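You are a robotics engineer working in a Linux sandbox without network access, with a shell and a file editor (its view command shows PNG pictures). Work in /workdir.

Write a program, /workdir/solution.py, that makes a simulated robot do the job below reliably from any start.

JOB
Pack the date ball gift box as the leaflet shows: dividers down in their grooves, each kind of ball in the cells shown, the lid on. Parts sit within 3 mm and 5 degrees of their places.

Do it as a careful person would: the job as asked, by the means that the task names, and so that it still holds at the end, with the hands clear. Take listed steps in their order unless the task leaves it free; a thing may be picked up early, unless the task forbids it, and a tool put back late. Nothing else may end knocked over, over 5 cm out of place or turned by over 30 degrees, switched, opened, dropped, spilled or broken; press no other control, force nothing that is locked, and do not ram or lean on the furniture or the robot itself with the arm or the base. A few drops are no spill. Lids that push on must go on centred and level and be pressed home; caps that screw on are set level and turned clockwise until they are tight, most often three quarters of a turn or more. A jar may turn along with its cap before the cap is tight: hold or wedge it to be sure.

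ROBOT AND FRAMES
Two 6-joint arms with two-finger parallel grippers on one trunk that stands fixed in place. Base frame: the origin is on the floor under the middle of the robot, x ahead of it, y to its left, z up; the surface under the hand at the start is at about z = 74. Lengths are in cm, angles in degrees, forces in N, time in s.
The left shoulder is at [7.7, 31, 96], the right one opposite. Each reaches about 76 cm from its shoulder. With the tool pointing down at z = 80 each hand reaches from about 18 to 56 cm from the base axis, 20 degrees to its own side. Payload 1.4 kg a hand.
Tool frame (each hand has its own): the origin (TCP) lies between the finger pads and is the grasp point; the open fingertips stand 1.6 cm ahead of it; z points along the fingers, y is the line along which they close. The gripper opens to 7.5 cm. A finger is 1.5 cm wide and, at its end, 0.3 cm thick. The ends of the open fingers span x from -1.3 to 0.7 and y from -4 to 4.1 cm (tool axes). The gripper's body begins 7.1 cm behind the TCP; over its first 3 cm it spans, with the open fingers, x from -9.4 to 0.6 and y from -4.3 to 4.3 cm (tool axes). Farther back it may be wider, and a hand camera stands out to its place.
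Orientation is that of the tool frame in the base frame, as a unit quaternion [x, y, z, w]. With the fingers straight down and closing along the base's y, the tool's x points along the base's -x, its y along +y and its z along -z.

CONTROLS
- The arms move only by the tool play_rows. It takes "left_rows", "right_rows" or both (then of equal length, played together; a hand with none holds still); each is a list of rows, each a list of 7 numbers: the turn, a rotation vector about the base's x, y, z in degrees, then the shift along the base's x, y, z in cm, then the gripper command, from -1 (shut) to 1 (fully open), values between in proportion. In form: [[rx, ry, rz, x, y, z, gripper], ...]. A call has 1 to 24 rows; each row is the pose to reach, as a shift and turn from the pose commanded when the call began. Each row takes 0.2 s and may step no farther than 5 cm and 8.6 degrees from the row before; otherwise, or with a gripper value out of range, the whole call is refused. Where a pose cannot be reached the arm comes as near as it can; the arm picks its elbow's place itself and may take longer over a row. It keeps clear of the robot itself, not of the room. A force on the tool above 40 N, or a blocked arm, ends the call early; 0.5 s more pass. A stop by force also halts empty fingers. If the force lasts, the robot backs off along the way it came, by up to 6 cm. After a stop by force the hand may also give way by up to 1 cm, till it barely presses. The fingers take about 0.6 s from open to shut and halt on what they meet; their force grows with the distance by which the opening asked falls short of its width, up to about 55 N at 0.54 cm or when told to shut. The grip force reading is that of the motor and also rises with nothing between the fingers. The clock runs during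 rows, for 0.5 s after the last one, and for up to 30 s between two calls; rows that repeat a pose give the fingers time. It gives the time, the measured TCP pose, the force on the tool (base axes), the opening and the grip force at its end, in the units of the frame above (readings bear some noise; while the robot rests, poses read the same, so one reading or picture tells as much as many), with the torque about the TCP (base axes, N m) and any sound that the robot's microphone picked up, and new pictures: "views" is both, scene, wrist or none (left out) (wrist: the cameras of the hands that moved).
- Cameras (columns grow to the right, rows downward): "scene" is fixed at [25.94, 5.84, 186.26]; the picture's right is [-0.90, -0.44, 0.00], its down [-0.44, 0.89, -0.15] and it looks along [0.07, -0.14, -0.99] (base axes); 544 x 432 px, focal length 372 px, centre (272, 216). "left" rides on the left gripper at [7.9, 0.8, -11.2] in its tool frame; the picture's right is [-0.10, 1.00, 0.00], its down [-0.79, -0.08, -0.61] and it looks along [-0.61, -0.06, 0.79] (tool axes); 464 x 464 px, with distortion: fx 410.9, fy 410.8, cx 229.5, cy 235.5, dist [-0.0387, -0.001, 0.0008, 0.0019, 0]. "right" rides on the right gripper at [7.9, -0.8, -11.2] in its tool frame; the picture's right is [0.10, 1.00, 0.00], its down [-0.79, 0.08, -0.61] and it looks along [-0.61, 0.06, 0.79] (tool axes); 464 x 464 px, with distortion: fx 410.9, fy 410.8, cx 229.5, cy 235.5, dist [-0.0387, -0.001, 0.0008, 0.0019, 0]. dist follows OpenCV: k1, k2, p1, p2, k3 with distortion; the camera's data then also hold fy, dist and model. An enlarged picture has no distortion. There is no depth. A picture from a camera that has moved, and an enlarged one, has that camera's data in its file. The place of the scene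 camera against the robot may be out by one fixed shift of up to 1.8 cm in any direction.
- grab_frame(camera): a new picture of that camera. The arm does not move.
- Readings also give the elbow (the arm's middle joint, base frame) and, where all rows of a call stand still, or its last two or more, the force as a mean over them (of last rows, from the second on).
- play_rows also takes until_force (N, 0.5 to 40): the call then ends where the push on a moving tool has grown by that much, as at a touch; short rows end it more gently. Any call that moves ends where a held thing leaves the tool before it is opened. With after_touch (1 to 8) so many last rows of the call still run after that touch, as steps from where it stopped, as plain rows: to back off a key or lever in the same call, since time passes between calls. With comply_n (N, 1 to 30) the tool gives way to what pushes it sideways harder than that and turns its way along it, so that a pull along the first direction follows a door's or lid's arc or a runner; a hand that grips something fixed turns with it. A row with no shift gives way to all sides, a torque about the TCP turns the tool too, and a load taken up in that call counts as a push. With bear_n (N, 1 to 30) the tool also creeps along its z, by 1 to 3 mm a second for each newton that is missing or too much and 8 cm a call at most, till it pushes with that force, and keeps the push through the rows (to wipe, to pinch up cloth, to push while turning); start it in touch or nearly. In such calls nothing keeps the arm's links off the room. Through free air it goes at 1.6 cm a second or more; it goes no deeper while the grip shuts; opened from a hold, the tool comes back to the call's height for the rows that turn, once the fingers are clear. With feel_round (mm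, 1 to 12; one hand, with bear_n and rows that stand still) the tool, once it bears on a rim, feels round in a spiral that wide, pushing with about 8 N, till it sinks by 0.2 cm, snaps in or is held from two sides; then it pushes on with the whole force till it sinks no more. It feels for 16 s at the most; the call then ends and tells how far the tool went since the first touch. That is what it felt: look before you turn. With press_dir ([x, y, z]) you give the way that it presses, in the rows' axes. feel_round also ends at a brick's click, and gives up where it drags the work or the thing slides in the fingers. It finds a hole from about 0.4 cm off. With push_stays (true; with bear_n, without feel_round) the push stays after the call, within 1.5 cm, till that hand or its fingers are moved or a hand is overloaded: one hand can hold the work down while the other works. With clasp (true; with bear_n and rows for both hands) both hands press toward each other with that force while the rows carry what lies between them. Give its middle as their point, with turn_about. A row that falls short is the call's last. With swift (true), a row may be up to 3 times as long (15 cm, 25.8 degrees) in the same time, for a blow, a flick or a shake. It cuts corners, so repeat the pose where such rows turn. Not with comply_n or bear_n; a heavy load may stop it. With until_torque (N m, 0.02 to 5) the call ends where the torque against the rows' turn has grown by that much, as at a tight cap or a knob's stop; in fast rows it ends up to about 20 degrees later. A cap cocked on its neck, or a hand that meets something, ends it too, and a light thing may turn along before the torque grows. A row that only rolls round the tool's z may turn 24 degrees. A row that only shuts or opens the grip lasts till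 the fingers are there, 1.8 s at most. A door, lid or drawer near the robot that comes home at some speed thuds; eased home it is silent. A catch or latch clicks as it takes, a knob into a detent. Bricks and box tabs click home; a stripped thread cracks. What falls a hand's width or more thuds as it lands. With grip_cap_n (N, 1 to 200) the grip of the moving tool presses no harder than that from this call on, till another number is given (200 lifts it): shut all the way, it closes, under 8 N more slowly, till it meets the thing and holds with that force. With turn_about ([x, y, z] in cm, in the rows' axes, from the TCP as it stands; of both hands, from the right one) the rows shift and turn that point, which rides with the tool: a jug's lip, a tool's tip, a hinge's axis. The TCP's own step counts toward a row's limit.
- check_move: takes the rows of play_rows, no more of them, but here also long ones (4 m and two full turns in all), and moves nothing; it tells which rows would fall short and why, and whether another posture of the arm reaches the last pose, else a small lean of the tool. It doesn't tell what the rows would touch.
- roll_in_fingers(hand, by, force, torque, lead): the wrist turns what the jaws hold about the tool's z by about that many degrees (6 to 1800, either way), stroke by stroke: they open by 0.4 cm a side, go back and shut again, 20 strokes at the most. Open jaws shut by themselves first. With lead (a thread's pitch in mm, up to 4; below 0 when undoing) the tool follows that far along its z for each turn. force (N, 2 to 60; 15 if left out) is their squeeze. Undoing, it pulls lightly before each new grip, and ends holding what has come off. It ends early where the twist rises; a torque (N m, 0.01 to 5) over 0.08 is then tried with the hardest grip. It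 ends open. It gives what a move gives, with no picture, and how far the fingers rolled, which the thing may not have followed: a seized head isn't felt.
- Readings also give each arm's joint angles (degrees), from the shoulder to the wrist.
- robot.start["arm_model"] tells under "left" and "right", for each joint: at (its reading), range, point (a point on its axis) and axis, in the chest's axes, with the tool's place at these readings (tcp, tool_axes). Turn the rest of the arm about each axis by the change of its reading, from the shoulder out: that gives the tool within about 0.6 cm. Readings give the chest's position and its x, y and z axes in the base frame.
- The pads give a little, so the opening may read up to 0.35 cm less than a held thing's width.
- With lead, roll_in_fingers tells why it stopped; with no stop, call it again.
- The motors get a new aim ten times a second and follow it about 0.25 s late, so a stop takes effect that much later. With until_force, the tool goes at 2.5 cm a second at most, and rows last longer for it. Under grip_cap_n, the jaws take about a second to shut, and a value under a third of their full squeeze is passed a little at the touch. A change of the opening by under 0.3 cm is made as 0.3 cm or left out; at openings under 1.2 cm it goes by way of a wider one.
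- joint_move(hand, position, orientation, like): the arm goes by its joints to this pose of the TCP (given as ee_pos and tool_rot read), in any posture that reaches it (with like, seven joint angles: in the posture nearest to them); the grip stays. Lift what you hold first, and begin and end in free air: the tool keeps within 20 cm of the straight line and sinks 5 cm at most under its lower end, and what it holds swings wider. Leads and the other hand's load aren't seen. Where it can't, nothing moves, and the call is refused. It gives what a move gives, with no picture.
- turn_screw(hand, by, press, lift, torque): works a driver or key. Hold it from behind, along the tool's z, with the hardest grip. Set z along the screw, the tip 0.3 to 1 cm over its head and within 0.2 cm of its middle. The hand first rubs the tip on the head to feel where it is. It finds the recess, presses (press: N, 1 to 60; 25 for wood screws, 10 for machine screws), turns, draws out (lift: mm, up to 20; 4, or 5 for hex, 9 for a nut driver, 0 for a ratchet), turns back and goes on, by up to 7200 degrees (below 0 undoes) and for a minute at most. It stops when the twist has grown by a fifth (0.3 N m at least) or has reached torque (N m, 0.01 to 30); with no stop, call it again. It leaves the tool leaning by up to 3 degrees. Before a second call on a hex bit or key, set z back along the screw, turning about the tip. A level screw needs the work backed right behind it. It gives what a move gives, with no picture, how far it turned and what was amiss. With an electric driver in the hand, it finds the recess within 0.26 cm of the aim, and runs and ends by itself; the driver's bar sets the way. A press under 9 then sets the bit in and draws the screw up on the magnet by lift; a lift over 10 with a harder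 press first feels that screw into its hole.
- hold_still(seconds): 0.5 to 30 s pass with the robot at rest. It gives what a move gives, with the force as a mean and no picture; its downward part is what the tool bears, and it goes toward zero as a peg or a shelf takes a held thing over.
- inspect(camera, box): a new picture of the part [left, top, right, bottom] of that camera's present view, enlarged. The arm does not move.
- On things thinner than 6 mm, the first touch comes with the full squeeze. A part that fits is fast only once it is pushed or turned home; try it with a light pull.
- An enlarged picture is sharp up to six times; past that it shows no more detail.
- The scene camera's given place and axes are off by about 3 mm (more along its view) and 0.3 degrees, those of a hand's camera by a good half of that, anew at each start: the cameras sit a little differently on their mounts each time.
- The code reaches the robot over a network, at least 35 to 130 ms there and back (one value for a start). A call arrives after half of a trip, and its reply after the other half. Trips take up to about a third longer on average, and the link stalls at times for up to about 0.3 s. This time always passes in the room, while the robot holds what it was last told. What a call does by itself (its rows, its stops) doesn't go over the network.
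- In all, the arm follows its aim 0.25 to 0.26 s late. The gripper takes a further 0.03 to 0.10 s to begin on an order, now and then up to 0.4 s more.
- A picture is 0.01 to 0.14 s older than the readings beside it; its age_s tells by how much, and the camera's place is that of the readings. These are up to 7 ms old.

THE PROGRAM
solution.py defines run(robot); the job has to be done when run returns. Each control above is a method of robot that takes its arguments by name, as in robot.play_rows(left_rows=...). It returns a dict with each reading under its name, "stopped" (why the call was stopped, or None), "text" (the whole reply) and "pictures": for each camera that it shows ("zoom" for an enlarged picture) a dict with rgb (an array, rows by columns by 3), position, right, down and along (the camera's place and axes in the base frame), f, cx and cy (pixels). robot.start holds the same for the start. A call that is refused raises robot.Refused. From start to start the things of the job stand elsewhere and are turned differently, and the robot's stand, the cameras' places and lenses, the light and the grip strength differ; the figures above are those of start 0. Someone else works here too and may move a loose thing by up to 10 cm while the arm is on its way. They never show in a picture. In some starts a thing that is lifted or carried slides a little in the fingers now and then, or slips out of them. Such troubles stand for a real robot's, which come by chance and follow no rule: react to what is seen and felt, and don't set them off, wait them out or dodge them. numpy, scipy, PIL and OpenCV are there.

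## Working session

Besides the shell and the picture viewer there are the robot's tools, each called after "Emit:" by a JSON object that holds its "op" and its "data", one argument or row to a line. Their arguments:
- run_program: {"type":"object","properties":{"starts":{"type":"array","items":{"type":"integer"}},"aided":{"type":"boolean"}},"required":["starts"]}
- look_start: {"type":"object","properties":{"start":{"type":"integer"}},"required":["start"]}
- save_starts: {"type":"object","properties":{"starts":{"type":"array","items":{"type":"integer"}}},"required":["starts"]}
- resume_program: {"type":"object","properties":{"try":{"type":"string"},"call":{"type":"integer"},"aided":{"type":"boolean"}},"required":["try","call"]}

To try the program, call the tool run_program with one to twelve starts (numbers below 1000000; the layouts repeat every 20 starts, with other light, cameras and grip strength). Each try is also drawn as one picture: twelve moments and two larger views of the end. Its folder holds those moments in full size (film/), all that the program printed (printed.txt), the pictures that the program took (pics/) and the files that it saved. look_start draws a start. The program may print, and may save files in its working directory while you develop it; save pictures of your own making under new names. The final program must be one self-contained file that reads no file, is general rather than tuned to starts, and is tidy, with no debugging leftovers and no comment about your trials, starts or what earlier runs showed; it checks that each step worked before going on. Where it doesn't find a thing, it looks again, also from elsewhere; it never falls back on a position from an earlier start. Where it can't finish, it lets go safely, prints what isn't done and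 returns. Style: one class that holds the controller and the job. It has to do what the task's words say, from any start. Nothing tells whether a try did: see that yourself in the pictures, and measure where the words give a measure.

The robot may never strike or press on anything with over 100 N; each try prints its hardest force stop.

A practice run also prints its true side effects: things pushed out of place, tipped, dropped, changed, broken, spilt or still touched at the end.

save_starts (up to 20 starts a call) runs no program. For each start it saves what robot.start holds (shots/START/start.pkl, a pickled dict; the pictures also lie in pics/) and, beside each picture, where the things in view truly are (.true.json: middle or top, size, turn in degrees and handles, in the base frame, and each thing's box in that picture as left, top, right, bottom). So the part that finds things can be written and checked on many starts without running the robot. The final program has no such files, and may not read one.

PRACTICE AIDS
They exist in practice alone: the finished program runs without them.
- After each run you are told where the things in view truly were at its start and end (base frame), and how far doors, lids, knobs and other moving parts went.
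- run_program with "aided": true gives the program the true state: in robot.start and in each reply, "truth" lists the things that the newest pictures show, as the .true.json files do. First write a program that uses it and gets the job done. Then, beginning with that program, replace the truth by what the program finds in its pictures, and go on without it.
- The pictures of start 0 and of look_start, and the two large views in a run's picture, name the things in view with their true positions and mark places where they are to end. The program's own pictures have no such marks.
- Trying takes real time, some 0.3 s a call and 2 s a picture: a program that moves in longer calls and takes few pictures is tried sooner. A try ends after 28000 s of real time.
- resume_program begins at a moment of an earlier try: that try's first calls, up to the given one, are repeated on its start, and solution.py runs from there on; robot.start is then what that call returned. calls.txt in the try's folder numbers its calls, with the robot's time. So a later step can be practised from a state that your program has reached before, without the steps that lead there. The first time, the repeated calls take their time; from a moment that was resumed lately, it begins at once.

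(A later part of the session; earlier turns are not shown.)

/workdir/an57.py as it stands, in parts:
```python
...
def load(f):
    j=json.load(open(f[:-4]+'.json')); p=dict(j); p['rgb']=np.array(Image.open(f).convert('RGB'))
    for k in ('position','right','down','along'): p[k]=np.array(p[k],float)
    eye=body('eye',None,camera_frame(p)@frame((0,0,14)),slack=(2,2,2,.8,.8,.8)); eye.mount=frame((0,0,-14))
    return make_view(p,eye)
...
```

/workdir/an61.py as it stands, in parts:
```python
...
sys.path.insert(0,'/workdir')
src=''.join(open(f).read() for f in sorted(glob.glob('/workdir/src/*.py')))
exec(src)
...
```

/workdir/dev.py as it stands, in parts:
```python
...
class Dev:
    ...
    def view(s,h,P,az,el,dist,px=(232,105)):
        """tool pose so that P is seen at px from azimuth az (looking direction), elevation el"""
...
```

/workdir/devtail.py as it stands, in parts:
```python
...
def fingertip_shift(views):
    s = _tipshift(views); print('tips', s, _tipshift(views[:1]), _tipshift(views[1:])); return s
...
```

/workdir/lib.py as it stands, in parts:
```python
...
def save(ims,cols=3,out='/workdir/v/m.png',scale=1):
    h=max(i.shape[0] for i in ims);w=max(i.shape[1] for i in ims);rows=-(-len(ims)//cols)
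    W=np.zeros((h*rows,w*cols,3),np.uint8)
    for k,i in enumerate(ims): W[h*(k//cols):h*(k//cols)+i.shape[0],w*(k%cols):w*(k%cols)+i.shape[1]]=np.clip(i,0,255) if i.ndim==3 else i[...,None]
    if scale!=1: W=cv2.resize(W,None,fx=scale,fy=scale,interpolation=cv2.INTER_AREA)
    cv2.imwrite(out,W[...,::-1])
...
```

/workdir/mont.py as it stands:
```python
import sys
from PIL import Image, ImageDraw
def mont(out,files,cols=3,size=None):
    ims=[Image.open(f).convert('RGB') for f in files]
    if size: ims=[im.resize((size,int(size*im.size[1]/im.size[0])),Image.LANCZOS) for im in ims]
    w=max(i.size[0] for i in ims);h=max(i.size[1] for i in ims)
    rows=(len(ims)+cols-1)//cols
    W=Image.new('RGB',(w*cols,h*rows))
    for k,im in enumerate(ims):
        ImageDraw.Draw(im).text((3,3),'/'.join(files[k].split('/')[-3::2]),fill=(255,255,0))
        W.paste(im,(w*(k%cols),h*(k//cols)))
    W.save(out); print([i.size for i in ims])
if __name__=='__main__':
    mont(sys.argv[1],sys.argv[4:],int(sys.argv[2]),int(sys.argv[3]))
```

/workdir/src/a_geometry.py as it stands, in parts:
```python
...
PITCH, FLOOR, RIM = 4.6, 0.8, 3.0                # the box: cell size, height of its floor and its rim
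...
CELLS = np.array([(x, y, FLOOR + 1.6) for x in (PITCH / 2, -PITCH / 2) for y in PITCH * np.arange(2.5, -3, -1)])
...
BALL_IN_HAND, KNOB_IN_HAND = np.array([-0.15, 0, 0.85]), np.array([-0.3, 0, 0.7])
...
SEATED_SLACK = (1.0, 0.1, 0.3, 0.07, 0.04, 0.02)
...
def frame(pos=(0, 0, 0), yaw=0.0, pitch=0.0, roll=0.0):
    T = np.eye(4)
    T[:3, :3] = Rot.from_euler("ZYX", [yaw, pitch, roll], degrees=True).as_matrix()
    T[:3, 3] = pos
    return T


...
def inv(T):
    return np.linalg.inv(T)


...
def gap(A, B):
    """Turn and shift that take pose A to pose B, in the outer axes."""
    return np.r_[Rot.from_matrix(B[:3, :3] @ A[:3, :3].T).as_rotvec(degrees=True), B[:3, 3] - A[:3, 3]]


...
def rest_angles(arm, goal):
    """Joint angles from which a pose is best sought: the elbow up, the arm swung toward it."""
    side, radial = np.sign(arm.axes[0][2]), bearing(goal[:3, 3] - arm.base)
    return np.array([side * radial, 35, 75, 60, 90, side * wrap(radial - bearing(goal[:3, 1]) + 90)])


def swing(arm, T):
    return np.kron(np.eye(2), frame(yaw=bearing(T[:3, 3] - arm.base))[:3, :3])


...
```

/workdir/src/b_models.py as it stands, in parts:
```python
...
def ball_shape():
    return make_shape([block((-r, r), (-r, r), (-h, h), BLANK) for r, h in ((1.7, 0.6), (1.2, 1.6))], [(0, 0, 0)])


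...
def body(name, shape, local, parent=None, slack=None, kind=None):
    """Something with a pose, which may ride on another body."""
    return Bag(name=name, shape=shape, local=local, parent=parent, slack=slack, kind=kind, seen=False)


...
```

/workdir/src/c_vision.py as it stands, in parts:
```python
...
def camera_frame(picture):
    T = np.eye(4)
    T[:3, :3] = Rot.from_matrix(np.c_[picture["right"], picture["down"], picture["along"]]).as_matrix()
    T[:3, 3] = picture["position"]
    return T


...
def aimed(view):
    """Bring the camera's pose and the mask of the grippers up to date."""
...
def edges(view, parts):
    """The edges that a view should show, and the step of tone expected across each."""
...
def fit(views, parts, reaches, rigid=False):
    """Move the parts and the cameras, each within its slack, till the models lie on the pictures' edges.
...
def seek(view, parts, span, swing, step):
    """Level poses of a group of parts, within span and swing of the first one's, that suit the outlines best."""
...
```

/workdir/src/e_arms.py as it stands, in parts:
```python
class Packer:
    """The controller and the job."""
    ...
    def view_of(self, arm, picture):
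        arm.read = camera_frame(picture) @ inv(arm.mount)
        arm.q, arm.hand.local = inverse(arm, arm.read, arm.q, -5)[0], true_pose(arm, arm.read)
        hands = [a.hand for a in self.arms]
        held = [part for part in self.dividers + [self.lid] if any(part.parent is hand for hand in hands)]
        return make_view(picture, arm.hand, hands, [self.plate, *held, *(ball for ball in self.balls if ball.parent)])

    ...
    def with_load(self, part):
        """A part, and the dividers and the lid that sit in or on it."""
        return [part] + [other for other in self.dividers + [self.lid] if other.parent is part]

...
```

View /workdir/v/m.png

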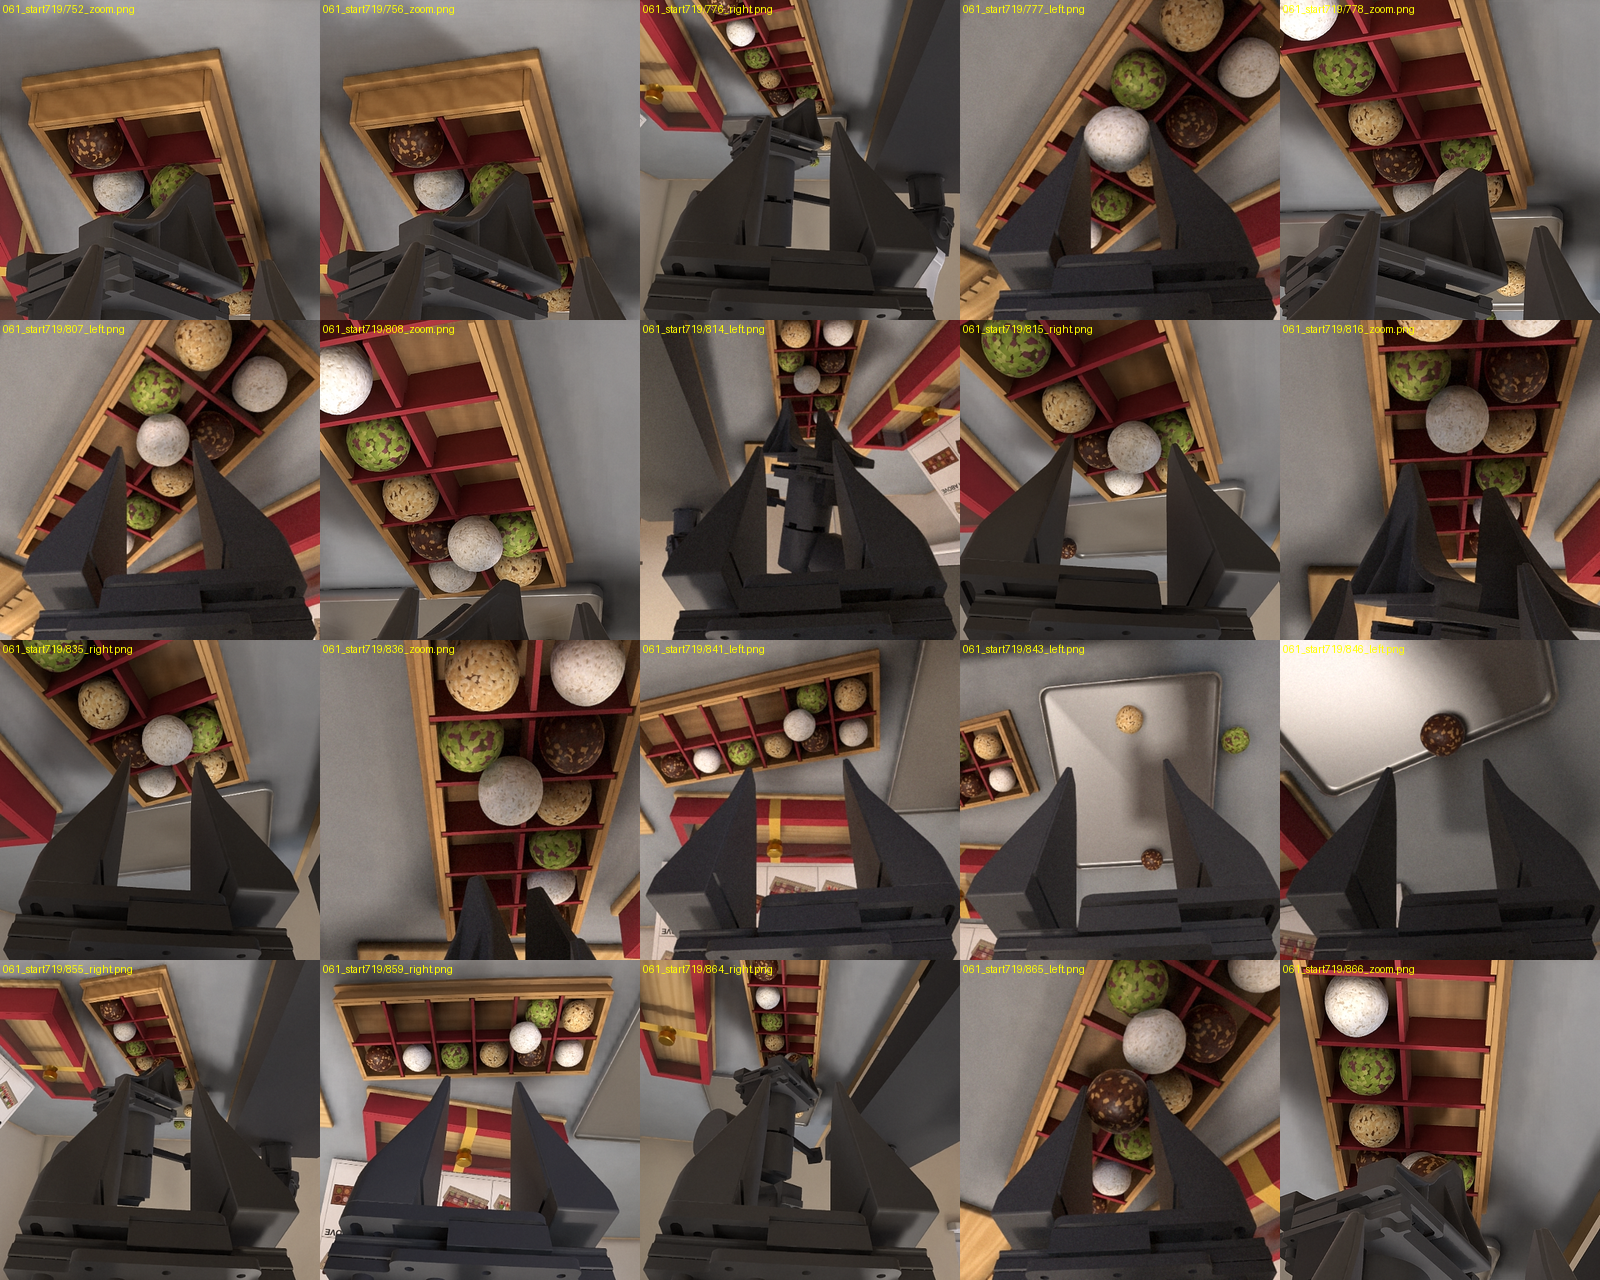

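```bash
cd /workdir && d=runs/061_start719/pics; ls $d | grep png | sort -n | awk -F_ '$1>520 && $1<762' | tr '\n' ' ' | sed 's/.png//g'; python3 mont.py v/m.png 6 270 $(ls $d | grep png | grep -v zoom | sort -n | awk -F_ -v d=$d '$1>640 && $1<760 {print d"/"$0}')  >/dev/null
```

```text
524_right 525_zoom 530_left 532_left 534_left 539_right 540_left 541_zoom 549_left 550_zoom 556_left 557_zoom 560_left 561_zoom 566_left 567_zoom 569_left 571_left 573_left 576_left 583_right 584_left 585_zoom 589_left 590_zoom 593_left 594_zoom 598_left 599_zoom 601_left 603_left 605_left 611_right 612_left 613_zoom 617_left 618_zoom 623_left 624_zoom 628_right 629_left 630_zoom 635_left 636_zoom 641_left 642_zoom 645_left 647_left 649_left 654_right 655_left 656_zoom 661_left 662_zoom 665_left 666_zoom 670_left 671_zoom 674_right 675_left 676_zoom 680_left 681_zoom 687_left 688_zoom 690_left 692_left 694_left 700_right 701_left 702_zoom 706_right 713_right 714_left 715_zoom 719_right 725_right 726_left 727_zoom 732_right 738_right 739_left 740_zoom 742_left 743_zoom 746_right 747_left 748_zoom 751_left 752_zoom 755_left 756_zoom 
```

View /workdir/v/m.png

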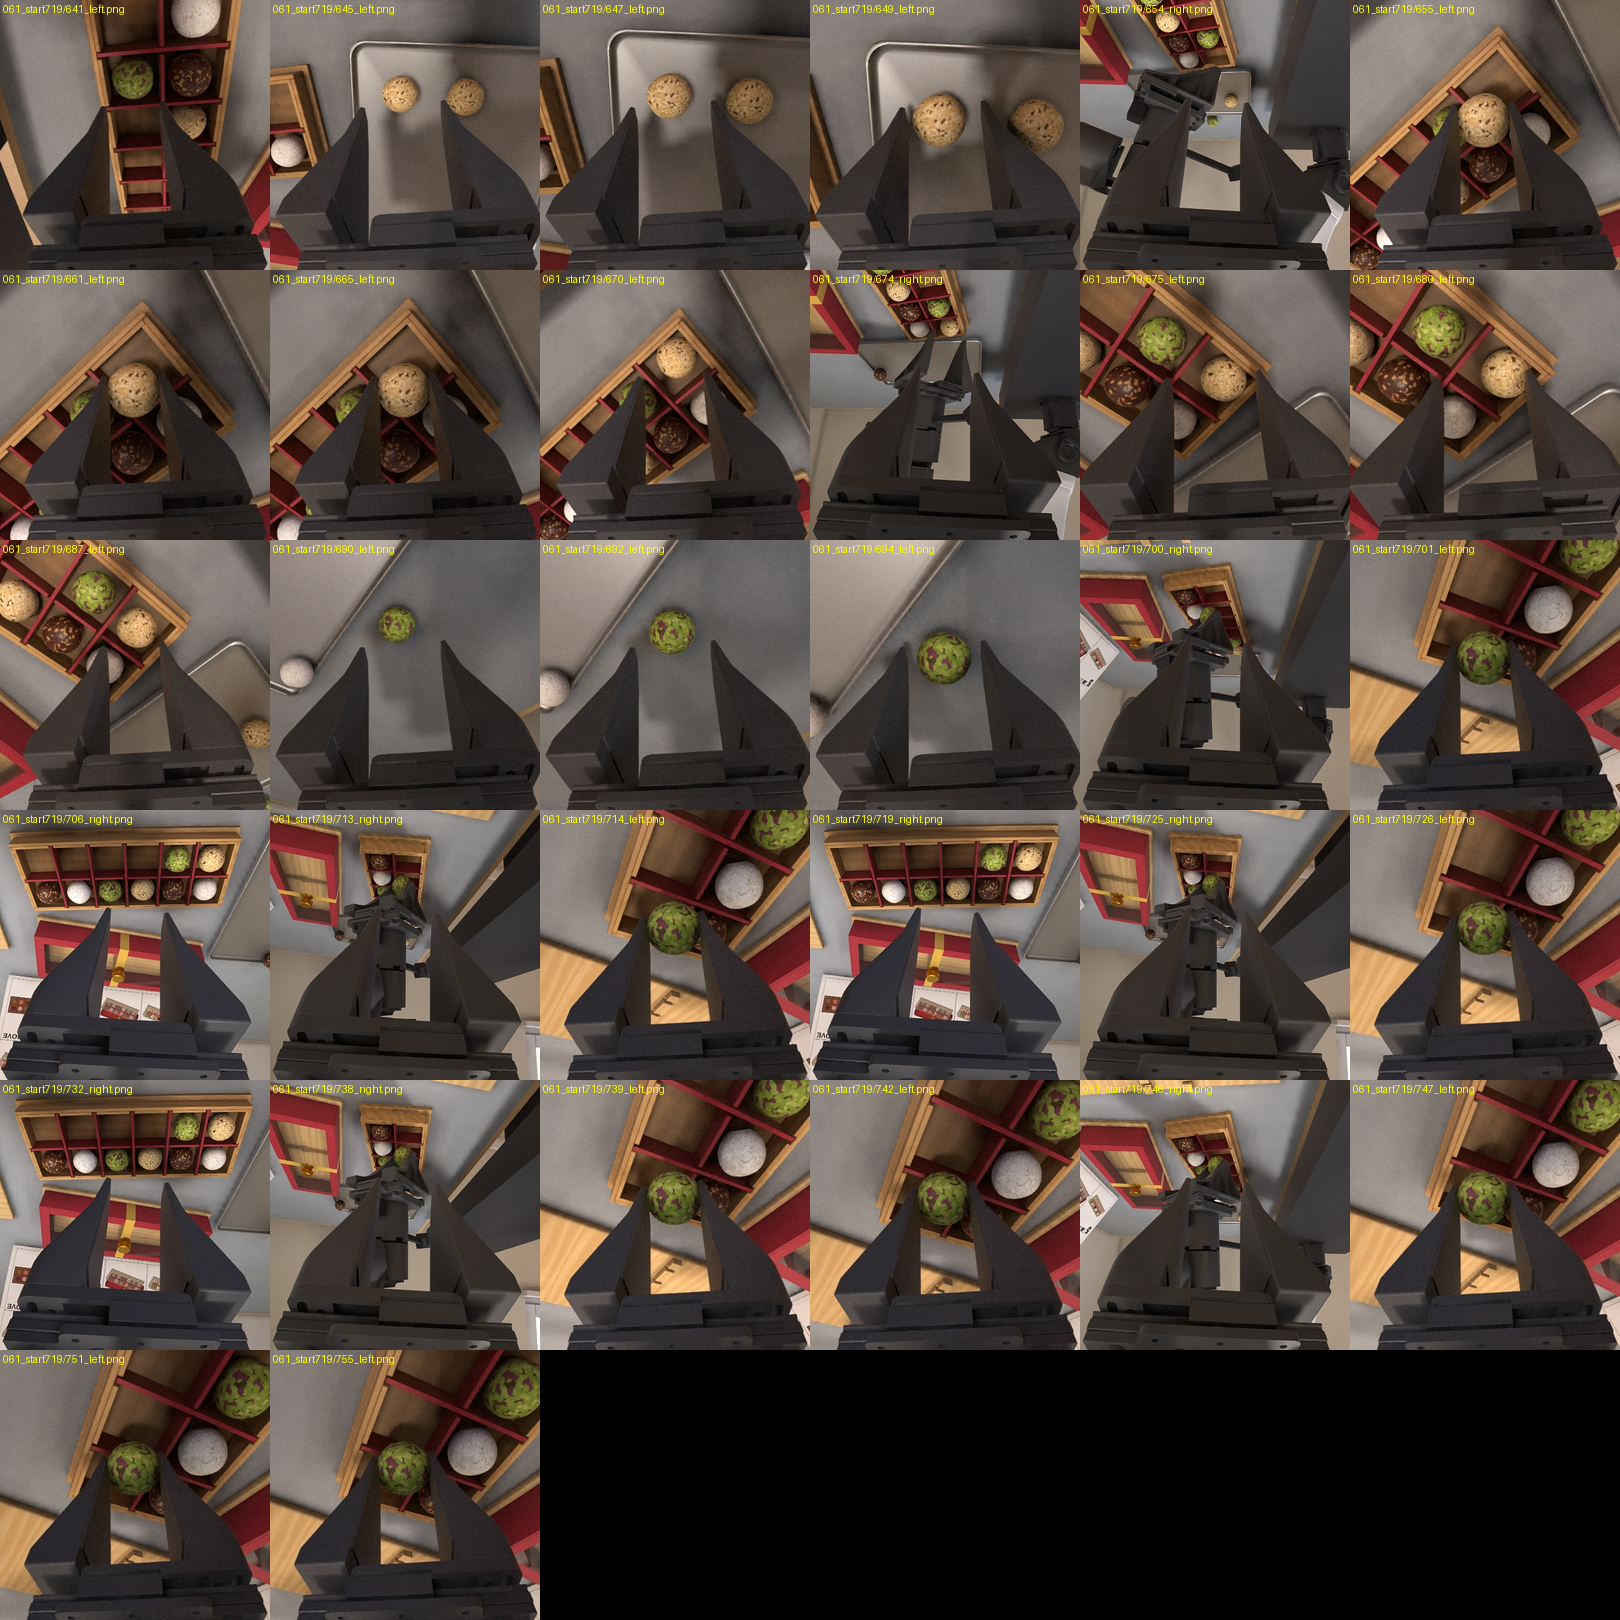

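Emit:
{"op": "save_starts", "data": {
  "starts": [719]
}}

```text
shots/719: start.pkl, pics/000_scene.true.json, pics/000_right.true.json, pics/000_left.true.json
```

```bash
cd /workdir && cat an57.py; cat runs/061_start719/pics/701_left.json; ls runs/061_start719/pics | sort -n | head -12
```

```text
import sys,json,numpy as np,cv2
from PIL import Image
src=open('/workdir/final_055.py').read(); exec(src)
np.set_printoptions(precision=2,suppress=True,linewidth=150)
def load(f):
    j=json.load(open(f[:-4]+'.json')); p=dict(j); p['rgb']=np.array(Image.open(f).convert('RGB'))
    for k in ('position','right','down','along'): p[k]=np.array(p[k],float)
    eye=body('eye',None,camera_frame(p)@frame((0,0,14)),slack=(2,2,2,.8,.8,.8)); eye.mount=frame((0,0,-14))
    return make_view(p,eye)
def solve(f,boxpose,cells):
    v=load(f); box=body('box',box_shape(),boxpose,slack=None)
    parts=[box]+[body('d',divider_shape(k==0),frame((0,PITCH*(k-3),FLOOR)) if k else frame((0,0,FLOOR),90),box) for k in range(6)]
    v.clutter=[body('ball',ball_shape(),frame(CELLS[c]),box) for c in cells]
    best=None; e0=v.eye.local
    for _,pose in seek(aimed(v),parts,4,6,0.5):
        box.local=pose; v.eye.local=e0; fit([v],parts,(1.6,1.0,.5,.25,.15))
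        if best is None or v.found>best[0]: best=(v.found,v.share,pose,v.eye.local)
    box.local,v.eye.local=best[2:]; aimed(v)
    return v,box,best[:2]
if __name__=='__main__':
    d=sys.argv[1]; bp=frame((float(sys.argv[2]),float(sys.argv[3]),74),float(sys.argv[4])); cell=int(sys.argv[5]); ims=[]
    for n in sys.argv[6:]:
        v,box,q=solve(f'{d}/pics/{n}.png',bp,[cell])
        c0=apply(box.local,CELLS[cell]); c,m=trace([v],c0,(0.8,0.8,0.01))
        print(n,q,apply(inv(box.local),c)-CELLS[cell],m)
        im=v.rgb.astype(np.uint8).copy()
        for cc,col in ((c0,(0,255,0)),(c,(0,0,255))):
            px=rings(v,cc,[BALL_RADIUS],60)[0][:,0]; cv2.polylines(im,[(px*16).astype(np.int32)],True,col,1,cv2.LINE_AA,4)
        ims.append(cv2.resize(im,(464,464)))
    while len(ims)%3: ims.append(ims[0]*0)
    Image.fromarray(np.vstack([np.hstack(ims[k:k+3]) for k in range(0,len(ims),3)])).save('v/m.png')
{"position": [24.09, 2.8, 91.08], "right": [0.8534, 0.5207, 0.0223], "down": [0.3288, -0.5711, 0.7522], "along": [0.4044, -0.6347, -0.6585], "f": 410.9, "cx": 229.5, "cy": 235.5, "fy": 410.8, "dist": [-0.0387, -0.001, 0.0008, 0.0019, 0], "model": "radial", "age_s": 0.093}000_left.json
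000_left.png
000_right.json
000_right.png
000_scene.json
000_scene.png
002_left.json
002_left.png
006_right.json
006_right.png
009_right.json
009_right.png
```

```bash
cd /workdir && cat > rp.py <<'EOF'
import sys,json,pickle,glob,os,numpy as np,cv2
from PIL import Image
exec(''.join(open(f).read() for f in sorted(glob.glob(os.environ.get('SRC','/workdir/src')+'/*.py'))))
np.set_printoptions(precision=2,suppress=True,linewidth=170)
def pic(f):
    p=json.load(open(f[:-4]+'.json')); p['rgb']=np.array(Image.open(f).convert('RGB'))
    for k in ('position','right','down','along'): p[k]=np.array(p[k],float)
    return p
def draw(view, parts):
    im = view.rgb.astype(np.uint8).copy(); e = edges(aimed(view), parts)
    for p, h, t in zip(e.pixel, e.half, e.tone):
        a, b = (p - 0.5 * h) * 16, (p + 0.5 * h) * 16
        cv2.line(im, tuple(a.astype(int)), tuple(b.astype(int)), [(0, 255, 0), (0, 0, 255), (0, 255, 255)][t], 1, cv2.LINE_AA, 4)
    return im
def setup(start,d,boxpose):
    P=Packer(Bag(start=pickle.load(open(f'/workdir/shots/{start}/start.pkl','rb'))))
    for arm,n in zip(P.arms,('002_left','006_right')):
        arm.hand.mount = frame(-fingertip_shift([arm.lens, P.view_of(arm,pic(f'{d}/{n}.png'))])) @ arm.mount
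    P.box.local=boxpose; P.box.seen=True; P.key=[0,1,2,3]*3
    for k,v in enumerate(P.dividers):
        v.parent,v.local,v.slack=P.box,(frame((0,PITCH*(k-3),FLOOR)) if k else frame((0,0,FLOOR),90)),SEATED_SLACK
    return P
def fill(P,cells):
    P.packed={c:body('ball',ball_shape(),frame(CELLS[c]),P.box,kind=P.key[c]) for c in cells}; P.balls=list(P.packed.values())
EOF
cat > an63.py <<'EOF'
from rp import *
d='runs/061_start719/pics'; B=frame((30.9,5.95,74),8); P=setup(719,d,B)
P.right.hand.local=frame((0,-200,200)); ims=[]
for n,w,cells in [(540,3.1,4),(584,3.1,5),(612,3.1,6),(629,4.2,7),(641,3.6,7),(655,3.1,7),(670,3.7,8),(675,4.2,8),(687,3.6,8),(701,3.1,8),(714,3.1,8),(739,3.1,8),(742,3.1,8),(747,3.1,8),(751,3.1,8),(777,3.1,8)]:
    fill(P,[0,1,2,3,4,5,7,6][:cells]); arm=P.left; arm.hand.width=w; arm.bias=np.zeros(6); P.box.local=B
    p=pic(f'{d}/{n}_left.png'); T=camera_frame(p)@inv(arm.mount); arm.q=rest_angles(arm,T)
    if w<3.3: P.balls.append(body('ball',ball_shape(),frame(BALL_IN_HAND),arm.hand))
    v=P.view_of(arm,p); parts=P.with_load(P.box); h0=arm.hand.local; res=[]; load=[q.local for q in parts]
    for _,pose in seek(aimed(v),parts,5,6,0.5):
        P.box.local=pose; arm.hand.local=h0; fit([v],parts,(1.6,1,.5),rigid=True); fit([v],parts,(1,1,.5,.25,.15),rigid=True)
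        h=B@inv(P.box.local)@arm.hand.local; res.append((v.share,v.found,h))
        P.box.local=B; arm.hand.local=h0
    res.sort(key=lambda r:-r[0]*r[1])
    print(n,'q',arm.q.round(),*[f'\n     {s:.2f} {f} bias {swing(arm,arm.read).T@gap(arm.read,h)}' for s,f,h in res])
    arm.hand.local=res[0][2]; ims.append(cv2.resize(draw(v,parts),(400,400)))
Image.fromarray(np.vstack([np.hstack(ims[k:k+4]) for k in range(0,16,4)])).save('v/m.png')
EOF
python3 an63.py
```

```text
540 q [40. 38. 92. 52. 89.  4.] 
     0.73 130 bias [-0.01  5.07  0.1  -0.23  1.33  0.22] 
     0.72 129 bias [ 0.    5.07  0.11 -0.23  1.33  0.22] 
     0.63 117 bias [ 0.    4.51  0.03  3.2  -1.67  0.24]
584 q [52. 40. 89. 33. 90.  4.] 
     0.81 113 bias [ 0.57  4.53  0.05 -0.78  1.82 -0.48] 
     0.81 113 bias [ 0.56  4.53  0.05 -0.78  1.82 -0.48] 
     0.81 113 bias [ 0.57  4.53  0.05 -0.78  1.82 -0.48]
612 q [ 40.  20. 119.  36.  89.   5.] 
     0.75 159 bias [ 1.1   4.46  0.32 -0.48  1.18  0.11] 
     0.75 159 bias [ 1.1   4.46  0.32 -0.48  1.18  0.11] 
     0.64 132 bias [ 0.97  4.34  0.24  3.02 -1.8   0.09]
629 q [ 46.  18. 124.  34.  89. -36.] 
     0.63 133 bias [ 1.    4.69  0.17 -0.38  1.45  0.17] 
     0.59 124 bias [ 0.97  4.51  0.18  3.1  -1.54  0.15] 
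     0.42 98 bias [ 1.04  4.7   0.23 -3.89  4.44  0.19]
641 q [ 47.  16. 121.  40.  89. -35.] 
     0.60 143 bias [ 1.24  4.41  0.13 -0.32  1.38  0.04] 
     0.63 128 bias [ 1.17  4.21  0.11  3.18 -1.57  0.02] 
     0.57 136 bias [ 1.17  4.44  0.09 -0.31  1.4   0.03]
655 q [ 33.  26. 115.  49.  87.   4.] 
     0.77 78 bias [ 0.56  4.    0.08 -0.08  0.91  0.58] 
     0.66 54 bias [ 0.66  3.21  0.16 -3.29  4.22  0.45] 
     0.31 55 bias [ 0.59  3.99  0.04  3.08 -2.44  0.57]
670 q [ 32.  26. 112.  55.  88.   3.] 
     0.68 73 bias [ 0.65  4.56 -0.24  0.06  0.76  0.58] 
     0.47 55 bias [ 0.57  4.08 -0.22 -3.06  4.22  0.53] 
     0.32 57 bias [ 0.63  4.53 -0.27  3.1  -2.68  0.58]
675 q [ 19.  10. 139.  30.  82.  72.] 
     0.77 118 bias [-0.47  4.45 -0.09 -0.16  0.18 -0.02] 
     0.76 117 bias [-0.47  4.44 -0.09 -0.16  0.18 -0.02] 
     0.76 117 bias [-0.47  4.43 -0.09 -0.16  0.18 -0.02]
687 q [ 18.   6. 134.  38.  82.  70.] 
     0.83 115 bias [-0.25  4.65  0.14 -0.1   0.22 -0.1 ] 
     0.83 115 bias [-0.25  4.64  0.13 -0.1   0.22 -0.1 ] 
     0.52 88 bias [-0.59  4.46  0.04  2.9  -3.21 -0.14]
701 q [57. 41. 86. 42. 91.  3.] 
     0.82 89 bias [ 1.    4.96 -0.04 -0.79  1.9  -0.26] 
     0.79 86 bias [ 0.97  4.97 -0.07 -0.79  1.91 -0.26] 
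     0.55 52 bias [ 0.31  4.44  0.14  3.35 -0.03 -0.13]
714 q [56. 40. 87. 41. 90.  3.] 
     0.84 94 bias [ 0.95  5.27  0.16 -0.76  1.89 -0.22] 
     0.84 94 bias [ 0.97  5.25  0.16 -0.76  1.89 -0.22] 
     0.66 59 bias [ 0.31  4.52  0.09  3.34 -0.05 -0.11]
739 q [57. 40. 88. 41. 90.  3.] 
     0.74 93 bias [ 1.78  5.36  0.25 -0.75  1.79 -0.3 ] 
     0.74 93 bias [ 1.83  5.38  0.25 -0.75  1.79 -0.3 ] 
     0.62 63 bias [ 0.45  4.54  0.16  3.34 -0.08 -0.1 ]
742 q [57. 43. 88. 41. 90.  4.] 
     0.78 94 bias [ 0.99  4.83  0.16 -0.78  1.81 -0.16] 
     0.78 94 bias [ 1.    4.83  0.16 -0.78  1.81 -0.16] 
     0.73 70 bias [ 0.57  4.6   0.12  3.37 -0.12 -0.1 ]
747 q [56. 38. 91. 40. 89.  3.] 
     0.80 89 bias [ 1.78  5.64  0.05 -0.72  1.53 -0.27] 
     0.80 89 bias [ 1.82  5.55  0.11 -0.71  1.53 -0.29] 
     0.65 65 bias [ 0.58  4.49 -0.12  3.37 -0.33 -0.15]
751 q [55. 41. 91. 39. 89.  2.] 
     0.81 91 bias [ 0.88  5.07 -0.09 -0.73  1.54 -0.1 ] 
     0.79 91 bias [ 0.88  5.06 -0.13 -0.73  1.54 -0.1 ] 
     0.79 90 bias [ 0.87  5.08 -0.1  -0.73  1.54 -0.1 ]
777 q [ 43.  22. 118.  36.  89.   2.] 
     0.76 121 bias [ 0.87  4.46  0.31 -0.48  1.25  0.13] 
     0.75 120 bias [ 0.87  4.46  0.32 -0.48  1.25  0.13] 
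     0.69 118 bias [ 0.91  4.39  0.3   3.16 -1.58  0.11]
```

```bash
cd /workdir && cat > an64.py <<'EOF'
import sys,glob,re,pickle,numpy as np
np.set_printoptions(precision=2,suppress=True,linewidth=170)
for r in sys.argv[1:]:
  for d in sorted(glob.glob(f'/workdir/runs/{int(r):03d}_start*')):
    L=open(d+'/dev.txt').read().split('\n'); big=[]; n=0; fails=0; wr=[]
    last_single=False
    for i,l in enumerate(L):
        if l.startswith('watch failed'): fails+=1
        if not l.startswith(' fit'): continue
        vs=re.findall(r'([lr])=([0-9.]+)\[([^\]]*)\]',l)
        if len(vs)==2 and last_single:
            g=np.array(vs[0][2].split(),float); n+=1
            if np.hypot(*g[3:5])>0.9: big.append(f'{l.split()[0][3:]}{vs[0][0]}:{np.hypot(*g[3:5]):.1f}/{vs[0][1]}')
        last_single=len(vs)==1
    print(d[-12:],n,'fails',fails,*big)
EOF
python3 an64.py 50 52 56 41
```

```text
050_start100 21 fails 0
050_start101 23 fails 0
050_start102 23 fails 0
050_start103 23 fails 0
050_start104 23 fails 0
050_start105 21 fails 0
050_start106 22 fails 0
050_start107 22 fails 0
050_start108 21 fails 0
050_start109 21 fails 0
050_start110 21 fails 0
050_start111 22 fails 1 190l:0.9/0.71
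052_start219 20 fails 0 256l:0.9/0.70 300l:1.4/0.70
056_start604 28 fails 0
056_start606 27 fails 0 274l:0.9/0.86
056_start608 24 fails 0
056_start610 25 fails 0
056_start612 22 fails 0
056_start614 23 fails 0 266l:1.2/0.75
056_start615 25 fails 0 268l:1.7/0.70 428l:1.1/0.82
056_start616 24 fails 0
056_start617 25 fails 0
056_start618 26 fails 0 081r:0.9/0.84 250r:1.0/0.81 305r:1.3/0.67 360r:1.1/0.90 388r:1.2/0.56
056_start619 23 fails 0 291l:1.3/0.77
056_start621 25 fails 0
/041_start45 22 fails 0
/041_start46 23 fails 1 264l:0.9/0.85 306l:1.4/0.87
/041_start49 22 fails 0
/041_start51 25 fails 1
/041_start55 23 fails 0 296l:1.6/0.74
/041_start56 24 fails 0
/041_start57 27 fails 0
/041_start58 20 fails 0 081r:1.0/0.86 222r:1.0/0.86 244r:1.2/0.83
/041_start59 24 fails 1 222l:1.2/0.69 306l:1.1/0.76
/041_start64 22 fails 0
/041_start68 21 fails 0
/041_start74 23 fails 0 266l:1.0/0.76
```

```bash
cd /workdir && cat > an65.py <<'EOF'
from rp import *
d='runs/061_start719/pics'; B=frame((30.9,5.95,74),8); P=setup(719,d,B)
P.right.hand.local=frame((0,-200,200)); ims=[]
arm=P.left; arm.bias=np.array([-0.25,4.65,0.14,-0.1,0.22,-0.1])
for n in (701,714,726,739,742,747,751,755,777):
    fill(P,[0,1,2,3,4,5,7,6]); arm.hand.width=3.1; P.box.local=B
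    p=pic(f'{d}/{n}_left.png'); T=camera_frame(p)@inv(arm.mount); arm.q=rest_angles(arm,T)
    P.balls.append(body('ball',ball_shape(),frame(BALL_IN_HAND),arm.hand))
    v=P.view_of(arm,p); parts=P.with_load(P.box); h0=arm.hand.local
    fit([v],parts,(1.6,1,.5,.25,.15) if n not in (742,751,755) else (0.6,0.3,0.15))
    h=B@inv(P.box.local)@arm.hand.local; b=swing(arm,arm.read).T@gap(arm.read,h)
    print(n,round(v.share,2),v.found,b,gap(h0,h))
    ims.append(cv2.resize(draw(v,parts),(400,400)))
    if v.share>0.45: arm.bias=b
Image.fromarray(np.vstack([np.hstack(ims[k:k+3]) for k in range(0,9,3)])).save('v/m.png')
EOF
python3 an65.py
```

```text
701 0.83 90 [ 1.22  4.79  0.31 -0.82  1.85 -0.21] [ 0.93 -1.15  0.11  0.97  1.5  -0.11]
714 0.86 100 [ 1.16  4.74  0.3  -0.84  1.85 -0.18] [-0.07  0.02 -0.   -0.01  0.01  0.02]
726 0.85 94 [ 1.13  4.7   0.31 -0.85  1.84 -0.22] [-0.05  0.    0.   -0.01  0.   -0.04]
739 0.89 101 [ 1.29  4.5   0.31 -0.84  1.82 -0.22] [-0.08 -0.25 -0.01 -0.02 -0.02 -0.  ]
742 0.84 96 [ 1.16  4.4   0.18 -0.83  1.79 -0.18] [-0.15  0.06 -0.12 -0.02 -0.02  0.05]
747 0.85 94 [ 1.36  4.46  0.02 -0.82  1.55 -0.25] [ 0.16 -0.13 -0.17 -0.19 -0.15 -0.07]
751 0.8 90 [ 1.24  4.31 -0.05 -0.78  1.53 -0.17] [-0.2   0.02 -0.07 -0.   -0.05  0.07]
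755 0.81 88 [ 1.18  4.28  0.04 -0.77  1.55 -0.18] [-0.06  0.03  0.1   0.03  0.01 -0.  ]
777 0.77 124 [ 1.    4.27  0.35 -0.51  1.24  0.09] [-0.12  0.11  0.32 -0.03 -0.4   0.27]
```

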